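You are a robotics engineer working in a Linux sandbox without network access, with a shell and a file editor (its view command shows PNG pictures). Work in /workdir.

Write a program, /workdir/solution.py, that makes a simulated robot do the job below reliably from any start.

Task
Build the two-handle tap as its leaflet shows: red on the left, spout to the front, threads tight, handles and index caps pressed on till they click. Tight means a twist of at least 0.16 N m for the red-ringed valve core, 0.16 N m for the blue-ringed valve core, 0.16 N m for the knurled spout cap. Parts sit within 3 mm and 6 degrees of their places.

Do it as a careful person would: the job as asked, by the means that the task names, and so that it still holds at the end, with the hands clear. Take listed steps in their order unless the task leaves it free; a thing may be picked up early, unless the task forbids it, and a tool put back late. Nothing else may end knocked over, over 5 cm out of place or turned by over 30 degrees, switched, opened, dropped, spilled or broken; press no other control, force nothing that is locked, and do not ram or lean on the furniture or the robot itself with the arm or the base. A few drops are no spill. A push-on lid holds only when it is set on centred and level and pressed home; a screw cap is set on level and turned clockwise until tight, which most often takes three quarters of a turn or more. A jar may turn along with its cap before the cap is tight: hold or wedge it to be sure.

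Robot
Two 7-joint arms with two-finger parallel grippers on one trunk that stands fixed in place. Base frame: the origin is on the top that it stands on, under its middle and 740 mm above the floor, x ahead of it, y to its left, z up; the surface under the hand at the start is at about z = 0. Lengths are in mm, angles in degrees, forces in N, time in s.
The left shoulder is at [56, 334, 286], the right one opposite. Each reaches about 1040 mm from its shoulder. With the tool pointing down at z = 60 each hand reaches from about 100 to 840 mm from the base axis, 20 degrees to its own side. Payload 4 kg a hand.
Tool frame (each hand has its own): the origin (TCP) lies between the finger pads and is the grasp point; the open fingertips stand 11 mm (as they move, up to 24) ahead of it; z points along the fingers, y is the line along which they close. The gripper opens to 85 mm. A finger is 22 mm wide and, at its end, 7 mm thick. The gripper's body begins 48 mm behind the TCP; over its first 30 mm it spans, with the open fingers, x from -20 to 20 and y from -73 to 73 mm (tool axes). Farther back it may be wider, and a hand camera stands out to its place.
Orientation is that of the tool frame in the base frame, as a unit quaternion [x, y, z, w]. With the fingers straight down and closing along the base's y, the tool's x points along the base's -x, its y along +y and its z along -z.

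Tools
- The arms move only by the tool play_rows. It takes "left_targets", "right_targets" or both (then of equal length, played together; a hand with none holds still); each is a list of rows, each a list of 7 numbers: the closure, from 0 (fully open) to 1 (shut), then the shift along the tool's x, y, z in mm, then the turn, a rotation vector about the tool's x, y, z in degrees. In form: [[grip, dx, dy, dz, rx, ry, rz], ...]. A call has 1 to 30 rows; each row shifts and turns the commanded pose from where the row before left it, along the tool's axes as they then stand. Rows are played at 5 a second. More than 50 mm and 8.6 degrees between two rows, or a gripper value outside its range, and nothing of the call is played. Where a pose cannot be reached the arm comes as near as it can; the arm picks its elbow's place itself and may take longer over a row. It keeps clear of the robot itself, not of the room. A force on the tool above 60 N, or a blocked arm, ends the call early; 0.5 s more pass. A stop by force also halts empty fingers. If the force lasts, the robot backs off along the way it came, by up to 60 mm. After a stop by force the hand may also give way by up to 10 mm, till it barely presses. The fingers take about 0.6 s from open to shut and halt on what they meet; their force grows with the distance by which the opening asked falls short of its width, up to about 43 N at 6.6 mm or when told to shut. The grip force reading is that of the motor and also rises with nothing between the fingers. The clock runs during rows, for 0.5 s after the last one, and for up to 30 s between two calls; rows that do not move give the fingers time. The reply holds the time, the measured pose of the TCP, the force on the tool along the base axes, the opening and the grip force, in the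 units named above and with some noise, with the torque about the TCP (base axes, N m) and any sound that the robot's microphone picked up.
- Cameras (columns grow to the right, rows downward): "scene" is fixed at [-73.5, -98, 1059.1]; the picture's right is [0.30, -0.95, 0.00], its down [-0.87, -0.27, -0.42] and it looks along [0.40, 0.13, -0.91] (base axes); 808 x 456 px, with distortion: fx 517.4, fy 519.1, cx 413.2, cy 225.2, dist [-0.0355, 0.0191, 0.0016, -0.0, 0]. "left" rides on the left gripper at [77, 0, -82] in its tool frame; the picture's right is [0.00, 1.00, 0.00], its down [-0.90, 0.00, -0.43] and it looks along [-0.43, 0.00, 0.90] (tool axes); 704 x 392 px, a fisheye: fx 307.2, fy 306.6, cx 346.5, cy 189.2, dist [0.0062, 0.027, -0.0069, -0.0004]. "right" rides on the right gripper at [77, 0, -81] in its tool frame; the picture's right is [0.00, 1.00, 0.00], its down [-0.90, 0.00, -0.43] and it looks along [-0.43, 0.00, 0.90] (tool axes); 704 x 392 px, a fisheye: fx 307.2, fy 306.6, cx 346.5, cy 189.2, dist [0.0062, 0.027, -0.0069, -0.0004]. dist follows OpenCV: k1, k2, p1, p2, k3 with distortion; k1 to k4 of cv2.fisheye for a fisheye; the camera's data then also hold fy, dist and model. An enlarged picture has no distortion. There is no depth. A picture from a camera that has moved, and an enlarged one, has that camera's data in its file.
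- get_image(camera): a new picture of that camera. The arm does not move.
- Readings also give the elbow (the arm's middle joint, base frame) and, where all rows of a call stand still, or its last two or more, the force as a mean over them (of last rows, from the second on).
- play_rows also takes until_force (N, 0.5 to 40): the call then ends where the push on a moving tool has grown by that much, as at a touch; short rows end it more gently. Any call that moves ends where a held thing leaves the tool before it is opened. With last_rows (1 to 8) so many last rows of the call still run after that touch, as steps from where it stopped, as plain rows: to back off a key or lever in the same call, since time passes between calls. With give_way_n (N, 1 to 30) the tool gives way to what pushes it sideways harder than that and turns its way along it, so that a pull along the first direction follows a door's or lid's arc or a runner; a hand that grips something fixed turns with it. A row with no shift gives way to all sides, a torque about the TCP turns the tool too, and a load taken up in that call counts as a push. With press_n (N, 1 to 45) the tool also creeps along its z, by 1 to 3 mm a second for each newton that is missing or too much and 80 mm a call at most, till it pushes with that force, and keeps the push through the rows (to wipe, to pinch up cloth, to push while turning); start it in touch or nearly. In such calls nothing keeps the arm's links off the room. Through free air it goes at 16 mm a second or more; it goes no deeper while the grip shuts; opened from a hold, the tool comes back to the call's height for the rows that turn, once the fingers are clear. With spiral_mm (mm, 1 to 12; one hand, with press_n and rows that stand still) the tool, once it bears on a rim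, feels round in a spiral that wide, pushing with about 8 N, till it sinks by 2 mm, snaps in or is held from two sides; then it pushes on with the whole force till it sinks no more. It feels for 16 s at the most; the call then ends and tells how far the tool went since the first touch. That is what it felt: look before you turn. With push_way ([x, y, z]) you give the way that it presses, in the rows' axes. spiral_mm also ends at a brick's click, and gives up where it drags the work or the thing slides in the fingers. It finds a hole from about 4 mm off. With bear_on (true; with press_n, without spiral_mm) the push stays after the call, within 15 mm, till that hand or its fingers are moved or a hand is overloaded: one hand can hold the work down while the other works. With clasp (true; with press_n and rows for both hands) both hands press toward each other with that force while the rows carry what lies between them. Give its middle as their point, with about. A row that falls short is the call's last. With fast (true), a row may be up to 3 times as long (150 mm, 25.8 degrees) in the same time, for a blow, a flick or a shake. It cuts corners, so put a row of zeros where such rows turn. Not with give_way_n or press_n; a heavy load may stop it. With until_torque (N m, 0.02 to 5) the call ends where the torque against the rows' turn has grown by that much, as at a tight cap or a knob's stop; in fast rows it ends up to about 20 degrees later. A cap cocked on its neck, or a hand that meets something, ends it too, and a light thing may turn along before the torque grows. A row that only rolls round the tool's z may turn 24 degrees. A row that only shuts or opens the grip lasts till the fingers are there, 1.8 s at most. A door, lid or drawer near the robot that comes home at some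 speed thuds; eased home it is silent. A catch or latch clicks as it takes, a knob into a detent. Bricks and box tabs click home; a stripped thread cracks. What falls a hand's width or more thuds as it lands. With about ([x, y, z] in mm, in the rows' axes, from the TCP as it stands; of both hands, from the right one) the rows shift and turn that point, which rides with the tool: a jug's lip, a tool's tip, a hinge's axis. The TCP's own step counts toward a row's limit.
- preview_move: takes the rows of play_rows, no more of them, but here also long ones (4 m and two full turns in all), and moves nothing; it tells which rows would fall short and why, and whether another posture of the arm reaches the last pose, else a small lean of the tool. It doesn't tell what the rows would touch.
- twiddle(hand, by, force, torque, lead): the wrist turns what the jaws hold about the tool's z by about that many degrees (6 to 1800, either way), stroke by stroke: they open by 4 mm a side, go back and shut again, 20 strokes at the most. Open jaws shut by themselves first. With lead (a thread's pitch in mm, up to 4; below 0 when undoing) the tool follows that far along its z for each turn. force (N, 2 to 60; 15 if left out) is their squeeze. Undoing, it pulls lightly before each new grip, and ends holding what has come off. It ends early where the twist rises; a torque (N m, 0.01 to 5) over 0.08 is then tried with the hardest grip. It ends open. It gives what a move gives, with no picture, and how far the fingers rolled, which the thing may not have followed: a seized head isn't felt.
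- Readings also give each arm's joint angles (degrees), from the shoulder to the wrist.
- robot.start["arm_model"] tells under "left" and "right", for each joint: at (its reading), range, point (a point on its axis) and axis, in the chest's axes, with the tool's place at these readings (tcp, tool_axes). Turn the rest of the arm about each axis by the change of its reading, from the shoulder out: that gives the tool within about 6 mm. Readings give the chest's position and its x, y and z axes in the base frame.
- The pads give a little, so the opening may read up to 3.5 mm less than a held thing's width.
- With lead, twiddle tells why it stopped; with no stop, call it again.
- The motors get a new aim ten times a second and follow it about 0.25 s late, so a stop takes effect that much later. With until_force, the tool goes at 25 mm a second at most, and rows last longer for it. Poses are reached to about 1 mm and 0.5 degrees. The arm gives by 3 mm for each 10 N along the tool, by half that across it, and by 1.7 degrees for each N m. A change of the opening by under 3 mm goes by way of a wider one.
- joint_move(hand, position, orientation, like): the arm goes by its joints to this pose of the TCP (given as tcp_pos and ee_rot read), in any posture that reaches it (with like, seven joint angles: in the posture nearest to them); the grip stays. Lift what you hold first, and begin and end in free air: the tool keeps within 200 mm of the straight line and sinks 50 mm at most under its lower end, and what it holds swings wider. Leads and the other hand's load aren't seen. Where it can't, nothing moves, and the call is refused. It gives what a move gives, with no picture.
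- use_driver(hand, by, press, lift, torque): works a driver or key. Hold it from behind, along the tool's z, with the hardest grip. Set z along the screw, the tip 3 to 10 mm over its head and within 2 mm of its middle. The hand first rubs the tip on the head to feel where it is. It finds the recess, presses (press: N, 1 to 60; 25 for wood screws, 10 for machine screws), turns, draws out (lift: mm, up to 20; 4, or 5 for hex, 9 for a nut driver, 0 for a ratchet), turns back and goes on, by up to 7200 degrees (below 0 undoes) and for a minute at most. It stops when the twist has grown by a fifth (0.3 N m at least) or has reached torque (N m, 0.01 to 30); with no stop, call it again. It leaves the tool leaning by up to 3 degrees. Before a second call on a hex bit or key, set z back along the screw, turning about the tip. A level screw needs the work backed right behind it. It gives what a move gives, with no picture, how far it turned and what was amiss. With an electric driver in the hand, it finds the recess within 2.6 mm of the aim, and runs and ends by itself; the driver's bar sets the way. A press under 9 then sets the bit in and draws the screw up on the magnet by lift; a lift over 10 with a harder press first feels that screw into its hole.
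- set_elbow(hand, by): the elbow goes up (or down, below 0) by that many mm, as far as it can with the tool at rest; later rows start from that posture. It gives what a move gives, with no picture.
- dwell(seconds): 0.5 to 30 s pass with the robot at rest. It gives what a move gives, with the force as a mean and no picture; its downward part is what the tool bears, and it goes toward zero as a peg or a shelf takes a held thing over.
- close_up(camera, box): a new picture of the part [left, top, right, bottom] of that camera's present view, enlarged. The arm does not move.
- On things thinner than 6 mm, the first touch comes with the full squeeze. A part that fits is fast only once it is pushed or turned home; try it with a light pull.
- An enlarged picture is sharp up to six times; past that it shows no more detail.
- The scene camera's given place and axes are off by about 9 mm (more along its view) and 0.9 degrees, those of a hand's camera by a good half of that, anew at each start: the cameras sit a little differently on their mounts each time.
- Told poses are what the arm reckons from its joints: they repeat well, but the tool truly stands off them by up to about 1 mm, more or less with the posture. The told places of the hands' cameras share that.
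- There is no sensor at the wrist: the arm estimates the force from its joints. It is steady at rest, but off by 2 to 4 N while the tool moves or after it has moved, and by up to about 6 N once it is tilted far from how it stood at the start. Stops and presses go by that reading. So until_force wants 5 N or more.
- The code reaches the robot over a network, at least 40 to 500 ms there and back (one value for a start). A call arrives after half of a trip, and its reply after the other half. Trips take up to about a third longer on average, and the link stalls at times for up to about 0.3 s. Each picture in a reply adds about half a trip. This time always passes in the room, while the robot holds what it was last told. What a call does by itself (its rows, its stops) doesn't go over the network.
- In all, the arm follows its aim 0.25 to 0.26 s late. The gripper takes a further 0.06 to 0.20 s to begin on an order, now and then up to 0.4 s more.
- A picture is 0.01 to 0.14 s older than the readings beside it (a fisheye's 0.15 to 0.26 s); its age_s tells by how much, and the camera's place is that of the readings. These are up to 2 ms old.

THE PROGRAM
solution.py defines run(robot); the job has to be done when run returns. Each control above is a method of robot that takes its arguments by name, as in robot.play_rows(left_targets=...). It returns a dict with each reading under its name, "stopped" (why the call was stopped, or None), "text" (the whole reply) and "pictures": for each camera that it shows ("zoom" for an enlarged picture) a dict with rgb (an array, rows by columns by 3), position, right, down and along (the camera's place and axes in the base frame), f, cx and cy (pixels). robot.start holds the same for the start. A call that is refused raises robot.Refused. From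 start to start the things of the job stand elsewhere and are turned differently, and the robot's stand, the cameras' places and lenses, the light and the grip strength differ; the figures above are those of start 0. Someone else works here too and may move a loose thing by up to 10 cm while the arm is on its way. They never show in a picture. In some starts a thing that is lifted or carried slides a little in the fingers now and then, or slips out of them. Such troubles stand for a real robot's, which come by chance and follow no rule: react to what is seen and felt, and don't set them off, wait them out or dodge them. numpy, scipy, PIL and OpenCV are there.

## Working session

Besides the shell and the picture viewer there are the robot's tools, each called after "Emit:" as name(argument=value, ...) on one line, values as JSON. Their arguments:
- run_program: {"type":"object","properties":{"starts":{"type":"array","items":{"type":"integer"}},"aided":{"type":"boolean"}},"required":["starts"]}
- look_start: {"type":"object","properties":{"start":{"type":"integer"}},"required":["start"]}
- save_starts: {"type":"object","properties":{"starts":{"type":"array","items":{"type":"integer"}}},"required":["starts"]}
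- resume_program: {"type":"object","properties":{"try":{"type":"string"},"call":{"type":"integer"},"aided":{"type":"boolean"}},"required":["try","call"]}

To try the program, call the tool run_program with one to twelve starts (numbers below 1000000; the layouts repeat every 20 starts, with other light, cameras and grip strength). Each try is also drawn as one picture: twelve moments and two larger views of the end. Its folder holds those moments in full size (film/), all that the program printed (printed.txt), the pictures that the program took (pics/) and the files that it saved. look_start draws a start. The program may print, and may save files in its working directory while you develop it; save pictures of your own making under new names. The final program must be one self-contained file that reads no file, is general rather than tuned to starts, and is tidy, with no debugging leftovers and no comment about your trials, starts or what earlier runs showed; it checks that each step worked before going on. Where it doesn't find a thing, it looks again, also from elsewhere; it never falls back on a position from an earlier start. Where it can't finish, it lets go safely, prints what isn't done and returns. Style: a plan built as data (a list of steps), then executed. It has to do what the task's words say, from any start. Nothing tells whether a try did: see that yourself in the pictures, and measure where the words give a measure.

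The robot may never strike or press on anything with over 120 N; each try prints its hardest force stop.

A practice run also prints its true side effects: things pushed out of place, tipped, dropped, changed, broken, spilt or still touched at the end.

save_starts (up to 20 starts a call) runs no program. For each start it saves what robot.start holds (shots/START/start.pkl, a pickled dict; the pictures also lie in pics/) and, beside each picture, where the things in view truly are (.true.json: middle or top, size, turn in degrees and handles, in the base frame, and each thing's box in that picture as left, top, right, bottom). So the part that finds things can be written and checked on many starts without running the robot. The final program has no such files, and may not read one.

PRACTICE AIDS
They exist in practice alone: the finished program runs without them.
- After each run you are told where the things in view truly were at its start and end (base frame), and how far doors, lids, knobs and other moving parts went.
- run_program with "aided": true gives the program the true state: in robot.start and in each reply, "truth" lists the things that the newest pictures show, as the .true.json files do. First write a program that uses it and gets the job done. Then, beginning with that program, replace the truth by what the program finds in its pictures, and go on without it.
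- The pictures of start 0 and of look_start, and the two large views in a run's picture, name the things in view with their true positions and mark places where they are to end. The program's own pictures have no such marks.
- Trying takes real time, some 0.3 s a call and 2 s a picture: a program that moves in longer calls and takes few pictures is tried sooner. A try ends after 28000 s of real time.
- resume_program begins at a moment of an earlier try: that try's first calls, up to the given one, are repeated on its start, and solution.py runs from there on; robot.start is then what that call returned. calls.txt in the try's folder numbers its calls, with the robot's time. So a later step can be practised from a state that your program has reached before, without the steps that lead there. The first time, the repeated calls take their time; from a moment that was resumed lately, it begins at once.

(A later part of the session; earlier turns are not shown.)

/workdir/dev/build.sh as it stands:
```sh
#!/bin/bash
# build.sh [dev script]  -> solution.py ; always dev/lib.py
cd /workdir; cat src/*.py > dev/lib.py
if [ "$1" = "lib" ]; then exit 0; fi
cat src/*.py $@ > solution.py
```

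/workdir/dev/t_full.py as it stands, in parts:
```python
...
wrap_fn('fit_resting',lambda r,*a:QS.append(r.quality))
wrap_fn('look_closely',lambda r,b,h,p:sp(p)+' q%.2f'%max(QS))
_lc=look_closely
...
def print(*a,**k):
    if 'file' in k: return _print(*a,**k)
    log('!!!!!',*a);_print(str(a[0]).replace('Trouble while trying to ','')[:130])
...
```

Emit:
run_program(starts=[1001,1002,1004,1007,1011,1013,1014,1017], aided=true)

```text
start 1001: the program ran to its end; ended at 162 s after 62 calls; force stops 0; side effects: none; picture: runs/030_start1001/film.png
truly, at the start (base frame, mm): valve seat middle [220.0, -28.0, 7.0], turned 11.0 degrees; chrome shroud middle [374.0, 386.0, 22.0], turned 176.0 degrees; valve seat middle [247.0, 22.0, 7.0], turned -112.0 degrees; chrome shroud middle [275.0, -169.0, 22.0], turned 129.0 degrees; slide ring middle [346.0, 231.0, 10.0], turned -91.0 degrees; swivel spout middle [469.0, -127.0, 40.0], turned -9.0 degrees; red-ringed valve core middle [302.0, 167.0, 23.0], turned -63.0 degrees; red-ringed cross handle middle [246.0, 241.0, 12.0], turned -113.0 degrees; red index cap middle [218.0, 331.0, 8.0], turned -117.0 degrees; blue-ringed valve core middle [116.0, -253.0, 23.0], turned 6.0 degrees; blue-ringed cross handle middle [320.0, -269.0, 12.0], turned 89.0 degrees; blue index cap middle [402.0, -303.0, 8.0], turned -114.0 degrees; knurled spout cap middle [452.0, 288.0, 10.0], turned 7.0 degrees; two-handle tap leaflet middle [618.0, 41.0, 133.0], turned -90.0 degrees; ring rest middle [346.0, 231.0, 4.0], turned -91.0 degrees
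truly, at the end (base frame, mm): valve seat middle [220.0, -28.0, 7.0], turned 11.0 degrees; chrome shroud middle [374.0, 386.0, 22.0], turned 176.0 degrees; valve seat middle [247.0, 22.0, 7.0], turned -112.0 degrees; chrome shroud middle [275.0, -169.0, 22.0], turned 129.0 degrees; slide ring middle [346.0, 231.0, 10.0], turned -91.0 degrees; swivel spout middle [469.0, -127.0, 40.0], turned -9.0 degrees; red-ringed valve core middle [302.0, 167.0, 23.0], turned -63.0 degrees; red-ringed cross handle middle [246.0, 241.0, 12.0], turned -113.0 degrees; red index cap middle [218.0, 331.0, 8.0], turned -117.0 degrees; blue-ringed valve core middle [116.0, -253.0, 23.0], turned 6.0 degrees; blue-ringed cross handle middle [320.0, -269.0, 12.0], turned 89.0 degrees; blue index cap middle [402.0, -303.0, 8.0], turned -114.0 degrees; knurled spout cap middle [452.0, 288.0, 10.0], turned 7.0 degrees; ring rest middle [346.0, 231.0, 4.0], turned -91.0 degrees; two-handle tap leaflet middle [618.0, 41.0, 133.0], turned -90.0 degrees
TypeError('<lambda>() takes 4 positional arguments but 5 wer

start 1002: the program ran to its end; ended at 179 s after 63 calls; force stops 0; side effects: none; picture: runs/030_start1002/film.png
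truly, at the start (base frame, mm): valve seat middle [331.0, 74.0, 7.0], turned 149.0 degrees; chrome shroud middle [92.0, 18.0, 22.0], turned -95.0 degrees; valve seat middle [234.0, -92.0, 7.0], turned 31.0 degrees; chrome shroud middle [209.0, -205.0, 22.0], turned 122.0 degrees; slide ring middle [424.0, 87.0, 10.0], turned -88.0 degrees; swivel spout middle [453.0, -385.0, 40.0], turned 1.0 degrees; red-ringed valve core middle [227.0, 15.0, 23.0], turned 155.0 degrees; red-ringed cross handle middle [410.0, 249.0, 12.0], turned -8.0 degrees; red index cap middle [224.0, 132.0, 8.0], turned 144.0 degrees; blue-ringed valve core middle [157.0, -30.0, 23.0], turned -156.0 degrees; blue-ringed cross handle middle [294.0, -364.0, 12.0], turned 111.0 degrees; blue index cap middle [198.0, -360.0, 8.0], turned -75.0 degrees; knurled spout cap middle [512.0, 171.0, 10.0], turned -125.0 degrees; two-handle tap leaflet middle [625.0, -130.0, 133.0], turned -92.0 degrees; ring rest middle [424.0, 87.0, 4.0], turned -88.0 degrees
truly, at the end (base frame, mm): valve seat middle [331.0, 74.0, 7.0], turned 149.0 degrees; chrome shroud middle [92.0, 18.0, 22.0], turned -95.0 degrees; valve seat middle [234.0, -92.0, 7.0], turned 31.0 degrees; chrome shroud middle [209.0, -205.0, 22.0], turned 122.0 degrees; slide ring middle [424.0, 87.0, 10.0], turned -88.0 degrees; swivel spout middle [453.0, -385.0, 40.0], turned 1.0 degrees; red-ringed valve core middle [227.0, 15.0, 23.0], turned 155.0 degrees; red-ringed cross handle middle [410.0, 249.0, 12.0], turned -8.0 degrees; red index cap middle [224.0, 132.0, 8.0], turned 144.0 degrees; blue-ringed valve core middle [157.0, -30.0, 23.0], turned -156.0 degrees; blue-ringed cross handle middle [294.0, -364.0, 12.0], turned 111.0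 degrees; blue index cap middle [198.0, -360.0, 8.0], turned -75.0 degrees; knurled spout cap middle [512.0, 171.0, 10.0], turned -125.0 degrees; ring rest middle [424.0, 87.0, 4.0], turned -88.0 degrees; two-handle tap leaflet middle [625.0, -130.0, 133.0], turned -92.0 degrees
TypeError('<lambda>() takes 4 positional arguments but 5 wer

start 1004: the program ran to its end; ended at 158 s after 63 calls; force stops 0; side effects: none; picture: runs/030_start1004/film.png
truly, at the start (base frame, mm): valve seat middle [220.0, 392.0, 7.0], turned -70.0 degrees; chrome shroud middle [161.0, -98.0, 22.0], turned -110.0 degrees; valve seat middle [211.0, -187.0, 7.0], turned -144.0 degrees; chrome shroud middle [541.0, -313.0, 22.0], turned 151.0 degrees; slide ring middle [398.0, 195.0, 10.0], turned -99.0 degrees; swivel spout middle [415.0, -302.0, 40.0], turned 1.0 degrees; red-ringed valve core middle [26.0, 222.0, 23.0], turned 105.0 degrees; red-ringed cross handle middle [321.0, 171.0, 12.0], turned -91.0 degrees; red index cap middle [317.0, 351.0, 8.0], turned 90.0 degrees; blue-ringed valve core middle [73.0, -240.0, 23.0], turned -58.0 degrees; blue-ringed cross handle middle [307.0, -305.0, 12.0], turned -34.0 degrees; blue index cap middle [174.0, -409.0, 8.0], turned -69.0 degrees; knurled spout cap middle [388.0, 270.0, 10.0], turned 12.0 degrees; two-handle tap leaflet middle [565.0, -36.0, 133.0], turned -89.0 degrees; ring rest middle [398.0, 195.0, 4.0], turned -99.0 degrees
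truly, at the end (base frame, mm): valve seat middle [220.0, 392.0, 7.0], turned -70.0 degrees; chrome shroud middle [161.0, -98.0, 22.0], turned -110.0 degrees; valve seat middle [211.0, -187.0, 7.0], turned -144.0 degrees; chrome shroud middle [541.0, -313.0, 22.0], turned 151.0 degrees; slide ring middle [398.0, 195.0, 10.0], turned -99.0 degrees; swivel spout middle [415.0, -302.0, 40.0], turned 1.0 degrees; red-ringed valve core middle [26.0, 222.0, 23.0], turned 105.0 degrees; red-ringed cross handle middle [321.0, 171.0, 12.0], turned -91.0 degrees; red index cap middle [317.0, 351.0, 8.0], turned 90.0 degrees; blue-ringed valve core middle [73.0, -240.0, 23.0], turned -58.0 degrees; blue-ringed cross handle middle [307.0, -305.0, 12.0], turned -34.0 degrees; blue index cap middle [174.0, -409.0, 8.0], turned -69.0 degrees; knurled spout cap middle [388.0, 270.0, 10.0], turned 12.0 degrees; two-handle tap leaflet middle [565.0, -36.0, 133.0], turned -89.0 degrees; ring rest middle [398.0, 195.0, 4.0], turned -99.0 degrees
TypeError('<lambda>() takes 4 positional arguments but 5 wer

start 1007: the program ran to its end; ended at 163 s after 63 calls; force stops 0; side effects: none; picture: runs/030_start1007/film.png
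truly, at the start (base frame, mm): valve seat middle [270.0, 110.0, 7.0], turned -59.0 degrees; chrome shroud middle [526.0, 241.0, 22.0], turned -80.0 degrees; valve seat middle [190.0, -47.0, 7.0], turned -119.0 degrees; chrome shroud middle [459.0, -170.0, 22.0], turned -170.0 degrees; slide ring middle [444.0, 54.0, 10.0], turned -110.0 degrees; swivel spout middle [500.0, -382.0, 40.0], turned -18.0 degrees; red-ringed valve core middle [265.0, -139.0, 23.0], turned -92.0 degrees; red-ringed cross handle middle [280.0, 175.0, 12.0], turned 101.0 degrees; red index cap middle [350.0, 121.0, 8.0], turned 60.0 degrees; blue-ringed valve core middle [460.0, -235.0, 23.0], turned -1.0 degrees; blue-ringed cross handle middle [377.0, -317.0, 12.0], turned -23.0 degrees; blue index cap middle [327.0, -424.0, 8.0], turned -111.0 degrees; knurled spout cap middle [446.0, 190.0, 10.0], turned -18.0 degrees; two-handle tap leaflet middle [619.0, -41.0, 133.0], turned -91.0 degrees; ring rest middle [444.0, 54.0, 4.0], turned -110.0 degrees
truly, at the end (base frame, mm): valve seat middle [270.0, 110.0, 7.0], turned -59.0 degrees; chrome shroud middle [526.0, 241.0, 22.0], turned -80.0 degrees; valve seat middle [190.0, -47.0, 7.0], turned -119.0 degrees; chrome shroud middle [459.0, -170.0, 22.0], turned -170.0 degrees; slide ring middle [444.0, 54.0, 10.0], turned -110.0 degrees; swivel spout middle [500.0, -382.0, 40.0], turned -18.0 degrees; red-ringed valve core middle [265.0, -139.0, 23.0], turned -92.0 degrees; red-ringed cross handle middle [280.0, 175.0, 12.0], turned 101.0 degrees; red index cap middle [350.0, 121.0, 8.0], turned 60.0 degrees; blue-ringed valve core middle [460.0, -235.0, 23.0], turned -1.0 degrees; blue-ringed cross handle middle [377.0, -317.0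, 12.0], turned -23.0 degrees; blue index cap middle [327.0, -424.0, 8.0], turned -111.0 degrees; knurled spout cap middle [446.0, 190.0, 10.0], turned -18.0 degrees; ring rest middle [444.0, 54.0, 4.0], turned -110.0 degrees; two-handle tap leaflet middle [619.0, -41.0, 133.0], turned -91.0 degrees
TypeError('<lambda>() takes 4 positional arguments but 5 wer

start 1011: the program ran to its end; ended at 161 s after 62 calls; force stops 0; side effects: none; picture: runs/030_start1011/film.png
truly, at the start (base frame, mm): valve seat middle [283.0, 290.0, 7.0], turned -165.0 degrees; chrome shroud middle [282.0, 217.0, 22.0], turned -102.0 degrees; valve seat middle [189.0, -400.0, 7.0], turned 126.0 degrees; chrome shroud middle [242.0, -235.0, 22.0], turned 9.0 degrees; slide ring middle [402.0, 166.0, 10.0], turned -86.0 degrees; swivel spout middle [381.0, -296.0, 40.0], turned -4.0 degrees; red-ringed valve core middle [170.0, 390.0, 23.0], turned 61.0 degrees; red-ringed cross handle middle [185.0, 173.0, 12.0], turned 0.0 degrees; red index cap middle [166.0, 252.0, 8.0], turned -110.0 degrees; blue-ringed valve core middle [156.0, -217.0, 23.0], turned -93.0 degrees; blue-ringed cross handle middle [265.0, -317.0, 12.0], turned -118.0 degrees; blue index cap middle [196.0, -458.0, 8.0], turned -129.0 degrees; knurled spout cap middle [297.0, 150.0, 10.0], turned -76.0 degrees; two-handle tap leaflet middle [554.0, -120.0, 133.0], turned -90.0 degrees; ring rest middle [402.0, 166.0, 4.0], turned -86.0 degrees
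truly, at the end (base frame, mm): valve seat middle [283.0, 290.0, 7.0], turned -165.0 degrees; chrome shroud middle [282.0, 217.0, 22.0], turned -102.0 degrees; valve seat middle [189.0, -400.0, 7.0], turned 126.0 degrees; chrome shroud middle [242.0, -235.0, 22.0], turned 9.0 degrees; slide ring middle [402.0, 166.0, 10.0], turned -86.0 degrees; swivel spout middle [381.0, -296.0, 40.0], turned -4.0 degrees; red-ringed valve core middle [170.0, 390.0, 23.0], turned 61.0 degrees; red-ringed cross handle middle [185.0, 173.0, 12.0], turned 0.0 degrees; red index cap middle [166.0, 252.0, 8.0], turned -110.0 degrees; blue-ringed valve core middle [156.0, -217.0, 23.0], turned -93.0 degrees; blue-ringed cross handle middle [265.0, -317.0, 12.0], turned -118.0 degrees; blue index cap middle [196.0, -458.0, 8.0], turned -129.0 degrees; knurled spout cap middle [297.0, 150.0, 10.0], turned -76.0 degrees; ring rest middle [402.0, 166.0, 4.0], turned -86.0 degrees
TypeError('<lambda>() takes 4 positional arguments but 5 wer

start 1013: the program ran to its end; ended at 156 s after 62 calls; force stops 0; side effects: none; picture: runs/030_start1013/film.png
truly, at the start (base frame, mm): valve seat middle [249.0, -110.0, 7.0], turned 117.0 degrees; chrome shroud middle [427.0, 270.0, 22.0], turned -68.0 degrees; valve seat middle [239.0, -448.0, 7.0], turned -18.0 degrees; chrome shroud middle [162.0, -206.0, 22.0], turned -158.0 degrees; slide ring middle [403.0, 172.0, 10.0], turned -82.0 degrees; swivel spout middle [467.0, -400.0, 40.0], turned -14.0 degrees; red-ringed valve core middle [203.0, -36.0, 23.0], turned -32.0 degrees; red-ringed cross handle middle [301.0, 156.0, 12.0], turned -108.0 degrees; red index cap middle [175.0, 241.0, 8.0], turned 39.0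 degrees; blue-ringed valve core middle [398.0, -269.0, 23.0], turned 34.0 degrees; blue-ringed cross handle middle [347.0, -468.0, 12.0], turned -21.0 degrees; blue index cap middle [253.0, -510.0, 8.0], turned 104.0 degrees; knurled spout cap middle [518.0, 190.0, 10.0], turned -19.0 degrees; two-handle tap leaflet middle [625.0, -115.0, 133.0], turned -92.0 degrees; ring rest middle [403.0, 172.0, 4.0], turned -82.0 degrees
truly, at the end (base frame, mm): valve seat middle [249.0, -110.0, 7.0], turned 117.0 degrees; chrome shroud middle [427.0, 270.0, 22.0], turned -68.0 degrees; valve seat middle [239.0, -448.0, 7.0], turned -18.0 degrees; chrome shroud middle [162.0, -206.0, 22.0], turned -158.0 degrees; slide ring middle [403.0, 172.0, 10.0], turned -82.0 degrees; swivel spout middle [467.0, -400.0, 40.0], turned -14.0 degrees; red-ringed valve core middle [203.0, -36.0, 23.0], turned -32.0 degrees; red-ringed cross handle middle [301.0, 156.0, 12.0], turned -108.0 degrees; red index cap middle [175.0, 241.0, 8.0], turned 39.0 degrees; blue-ringed valve core middle [398.0, -269.0, 23.0], turned 34.0 degrees; blue-ringed cross handle middle [347.0, -468.0, 12.0], turned -21.0 degrees; blue index cap middle [253.0, -510.0, 8.0], turned 104.0 degrees; knurled spout cap middle [518.0, 190.0, 10.0], turned -19.0 degrees; ring rest middle [403.0, 172.0, 4.0], turned -82.0 degrees; two-handle tap leaflet middle [625.0, -115.0, 133.0], turned -92.0 degrees
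TypeError('<lambda>() takes 4 positional arguments but 5 wer

start 1014: the program ran to its end; ended at 154 s after 62 calls; force stops 0; side effects: none; picture: runs/030_start1014/film.png
truly, at the start (base frame, mm): valve seat middle [539.0, 409.0, 7.0], turned -131.0 degrees; chrome shroud middle [270.0, 131.0, 22.0], turned -10.0 degrees; valve seat middle [371.0, -134.0, 7.0], turned 144.0 degrees; chrome shroud middle [225.0, -39.0, 22.0], turned 167.0 degrees; slide ring middle [422.0, 220.0, 10.0], turned -87.0 degrees; swivel spout middle [512.0, -265.0, 40.0], turned -154.0 degrees; red-ringed valve core middle [448.0, 14.0, 23.0], turned -111.0 degrees; red-ringed cross handle middle [377.0, 349.0, 12.0], turned -59.0 degrees; red index cap middle [159.0, 344.0, 8.0], turned -152.0 degrees; blue-ringed valve core middle [448.0, -137.0, 23.0], turned 117.0 degrees; blue-ringed cross handle middle [341.0, -222.0, 12.0], turned -119.0 degrees; blue index cap middle [310.0, -289.0, 8.0], turned -79.0 degrees; knurled spout cap middle [576.0, 321.0, 10.0], turned -78.0 degrees; two-handle tap leaflet middle [616.0, 57.0, 133.0], turned -90.0 degrees; ring rest middle [422.0, 220.0, 4.0], turned -87.0 degrees
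truly, at the end (base frame, mm): valve seat middle [539.0, 409.0, 7.0], turned -131.0 degrees; chrome shroud middle [270.0, 131.0, 22.0], turned -10.0 degrees; valve seat middle [371.0, -134.0, 7.0], turned 144.0 degrees; chrome shroud middle [225.0, -39.0, 22.0], turned 167.0 degrees; slide ring middle [422.0, 220.0, 10.0], turned -87.0 degrees; swivel spout middle [512.0, -265.0, 40.0], turned -154.0 degrees; red-ringed valve core middle [448.0, 14.0, 23.0], turned -111.0 degrees; red-ringed cross handle middle [377.0, 349.0, 12.0], turned -59.0 degrees; red index cap middle [159.0, 344.0, 8.0], turned -152.0 degrees; blue-ringed valve core middle [448.0, -137.0, 23.0], turned 117.0 degrees; blue-ringed cross handle middle [341.0, -222.0, 12.0], turned -119.0 degrees; blue index cap middle [310.0, -289.0, 8.0], turned -79.0 degrees; knurled spout cap middle [576.0, 321.0, 10.0], turned -78.0 degrees; two-handle tap leaflet middle [616.0, 57.0, 133.0], turned -90.0 degrees; ring rest middle [422.0, 220.0, 4.0], turned -87.0 degrees
TypeError('<lambda>() takes 4 positional arguments but 5 wer

start 1017: the program ran to its end; ended at 163 s after 62 calls; force stops 0; side effects: none; picture: runs/030_start1017/film.png
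truly, at the start (base frame, mm): valve seat middle [247.0, 86.0, 7.0], turned -80.0 degrees; chrome shroud middle [455.0, -2.0, 22.0], turned 65.0 degrees; valve seat middle [242.0, -338.0, 7.0], turned 174.0 degrees; chrome shroud middle [263.0, -210.0, 22.0], turned 170.0 degrees; slide ring middle [427.0, 139.0, 10.0], turned -69.0 degrees; swivel spout middle [474.0, -355.0, 40.0], turned -4.0 degrees; red-ringed valve core middle [575.0, 263.0, 23.0], turned 87.0 degrees; red-ringed cross handle middle [340.0, 212.0, 12.0], turned -72.0 degrees; red index cap middle [327.0, 290.0, 8.0], turned 160.0 degrees; blue-ringed valve core middle [228.0, -84.0, 23.0], turned -98.0 degrees; blue-ringed cross handle middle [349.0, -300.0, 12.0], turned -16.0 degrees; blue index cap middle [281.0, -379.0, 8.0], turned -97.0 degrees; knurled spout cap middle [461.0, 219.0, 10.0], turned -177.0 degrees; two-handle tap leaflet middle [615.0, -79.0, 133.0], turned -91.0 degrees; ring rest middle [427.0, 139.0, 4.0], turned -69.0 degrees
truly, at the end (base frame, mm): valve seat middle [247.0, 86.0, 7.0], turned -80.0 degrees; chrome shroud middle [455.0, -2.0, 22.0], turned 65.0 degrees; valve seat middle [242.0, -338.0, 7.0], turned 174.0 degrees; chrome shroud middle [263.0, -210.0, 22.0], turned 170.0 degrees; slide ring middle [427.0, 139.0, 10.0], turned -69.0 degrees; swivel spout middle [474.0, -355.0, 40.0], turned -4.0 degrees; red-ringed valve core middle [575.0, 263.0, 23.0], turned 87.0 degrees; red-ringed cross handle middle [340.0, 212.0, 12.0], turned -72.0 degrees; red index cap middle [327.0, 290.0, 8.0], turned 160.0 degrees; blue-ringed valve core middle [228.0, -84.0, 23.0], turned -98.0 degrees; blue-ringed cross handle middle [349.0, -300.0, 12.0], turned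 -16.0 degrees; blue index cap middle [281.0, -379.0, 8.0], turned -97.0 degrees; knurled spout cap middle [461.0, 219.0, 10.0], turned -177.0 degrees; ring rest middle [427.0, 139.0, 4.0], turned -69.0 degrees; two-handle tap leaflet middle [615.0, -79.0, 133.0], turned -91.0 degrees
TypeError('<lambda>() takes 4 positional arguments but 5 wer
```

```bash
cd /workdir; sed -i "s/lambda r,b,h,p:sp(p)/lambda r,b,h,p,*a:sp(p)/" dev/t_full.py; python -m pyflakes --version 2>&1 | head -1; awk 'length>100{print FILENAME":"FNR": "$0}' src/*.py | cut -c1-160; dev/build.sh lib; python - <<'E'
import ast,re,collections
s=open('/workdir/dev/lib.py').read();t=ast.parse(s)
names=collections.Counter(re.findall(r'[A-Za-z_]\w*',s))
defs=set()
for n in ast.walk(t):
    if isinstance(n,(ast.FunctionDef,ast.ClassDef)): defs.add(n.name)
    if isinstance(n,ast.Name) and isinstance(n.ctx,ast.Store): defs.add(n.id)
    if isinstance(n,ast.Attribute) and isinstance(n.ctx,ast.Store): defs.add(n.attr)
    if isinstance(n,ast.alias): defs.add(n.asname or n.name)
print('once:',[d for d in defs if names[d]==1])
for f in ast.walk(t):
    if isinstance(f,ast.FunctionDef):
        loads={n.id for n in ast.walk(f) if isinstance(n,ast.Name) and isinstance(n.ctx,ast.Load)}
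        un=[a.arg for a in f.args.args if a.arg not in loads and a.arg!='self']+[n.id for n in ast.walk(f) if isinstance(n,ast.Name) and isinstance(n.ctx,ast.Store) and n.id not in loads and n.id!='_']
        if un: print(f.name,un)
E
```

```text
python3.13: No module named pyflakes
src/20_shapes.py:25:         return 1.3 * (self.radius * (self.radius + self.height) + sum(r * r for *_, r in self.limbs))
src/20_shapes.py:62:              ((4.6, 0), (10.8, 1.4), (10.8, 5.8), (10.8, 8.2), (10.8, 12.6), (4.6, 14)), ((4.6, 0),))
src/20_shapes.py:63: CORE = Shape(((9.8, 0), (10.8, 1.2), (10.8, 12), (15.3, 12.4), (15.3, 22.5), (13.7, 24.3), (8, 24.4),
src/20_shapes.py:71: HUB = Shape(((16.8, 0), (16.8, 47.5), (16.3, 48)), ((11, 0), (16.8, 0.5), (16.8, 47.5), (10.6, 47.8)),
src/20_shapes.py:74:             ((7.3, 0), (16.6, 1.3), (16.4, 14), (10.9, 19.7)), ((7.3, 0), (6.3, 1), (6.3, 11), (-1, 12)))
src/35_edges.py:102:         return np.concatenate([((view.project(foot + points @ axes.T) - pixels) * normals).sum(axis=1)
src/40_find.py:167:         "brown": [(0, 116, BOARD_TOP), (0, -116, BOARD_TOP), (43, 0, BOARD_TOP), (-43, 0, BOARD_TOP)],
src/40_find.py:177:             points = np.pad(middles, ((0, 0), (0, 1)))[:, None] + np.array(points) @ turn("z", yaw).T
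src/55_clear.py:57:     tiers = ((15.5, 24.5), (8, 32), (4, CORE.height)) if shape is CORE else ((shape.radius, shape.height),)
src/60_hand.py:51:         """Plays rows (shift and turn) with the present grip; gives why they stopped, if they did."""
src/60_hand.py:129:         return (abs(x) < 12) & (abs(abs(y) - self.opening / 2 - 7) < 8) & (z < tip_reach(self.opening) + 1)
src/60_hand.py:133:         return Part(self.load.kind, self.place + self.axes @ self.load.foot, self.axes @ self.load.axes)
src/75_seek.py:58:             shots.append(Shot(hand, moved(hand_balls(hand.opening), hand.place, hand.axes), picture))
src/75_seek.py:168:     """The best fit of a shape that lies in one of these ways within reach of a place on the ground."""
src/80_pick.py:45:     best = (np.minimum(depth, PAD_HALF_WIDTH - abs(across)).clip(max=5) - abs(across) / 100).argmax()
src/80_pick.py:82:             stance = bench.best_stance(hand, places, axes, grip.width + spare, tolls, top, skip=part,
src/80_pick.py:146:     low, high = (moved(np.array([ball]), spots, UPRIGHT) for ball in ((0, 0, 10, 60), (0, 0, 150, 130)))
src/80_pick.py:148:         gaps_to_blocks(low, bench.blocks() + bench.rests), gaps_to_blocks(high, bench.robot_blocks()),
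src/80_pick.py:165:     spots, costs = (np.repeat(column, len(yaws), axis=0) for column in zip(*free_spots(bench, hand)))
src/80_pick.py:177:             joints, spare = hand.chain.inverse(spots + 30 * UP, hand_axes(bearing(lies[:, :, 2]), 40))
src/85_fit.py:33:               (POST, board.place(MIDDLE), UPRIGHT)] + [(p.kind.shape, p.foot, p.axes) for p in others]
src/85_fit.py:36:         return np.any([hides(points)] + [s.contains((points - foot) @ axes) for s, foot, axes in solids], 0)
src/85_fit.py:48:     poses = [(board.place(fitting.station, z), square) for z in np.arange(fitting.home, fitting.entry + 1)]
src/85_fit.py:80:     fit = fit_held(view, load.kind.shape, part.foot, part.axes, hand.place + hand.axes @ load.pinched,
src/85_fit.py:94:     stance = bench.best_stance(hand, *poses(fitting.rest + 6, hand.board.yaw + np.array(fitting.yaws)),
src/85_fit.py:103:     hand.go(*poses(fitting.entry + 4, bearing(stance.axes @ load.axes[:, 0])), pace=5, until_force=9)
src/85_fit.py:160:     home = hand.board.place(fitting.station, fitting.home + fitting.kind.shape.height + tip_reach(0))
src/85_fit.py:223:         stance = bench.best_stance(hand, np.array([arch, arch]), hand_axes(yaw + np.array([0, 180])),
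src/90_plan.py:19:     ("screw on the spout cap", fit_part, Fitting(SPOUT_CAP, MIDDLE, 114.5, 110.7, 105, screw_tight)),
src/90_plan.py:20:     ("press on the red handle", fit_part, Fitting(RED_HANDLE, HOT, 105, 92, 90, press_home, SQUARE)),
src/90_plan.py:21:     ("press on the blue handle", fit_part, Fitting(BLUE_HANDLE, COLD, 105, 92, 90, press_home, SQUARE)),
src/90_plan.py:23:     ("press in the blue index cap", fit_part, Fitting(BLUE_INDEX, COLD, 115, 109.3, 108, press_home)),
once: ['run']
```

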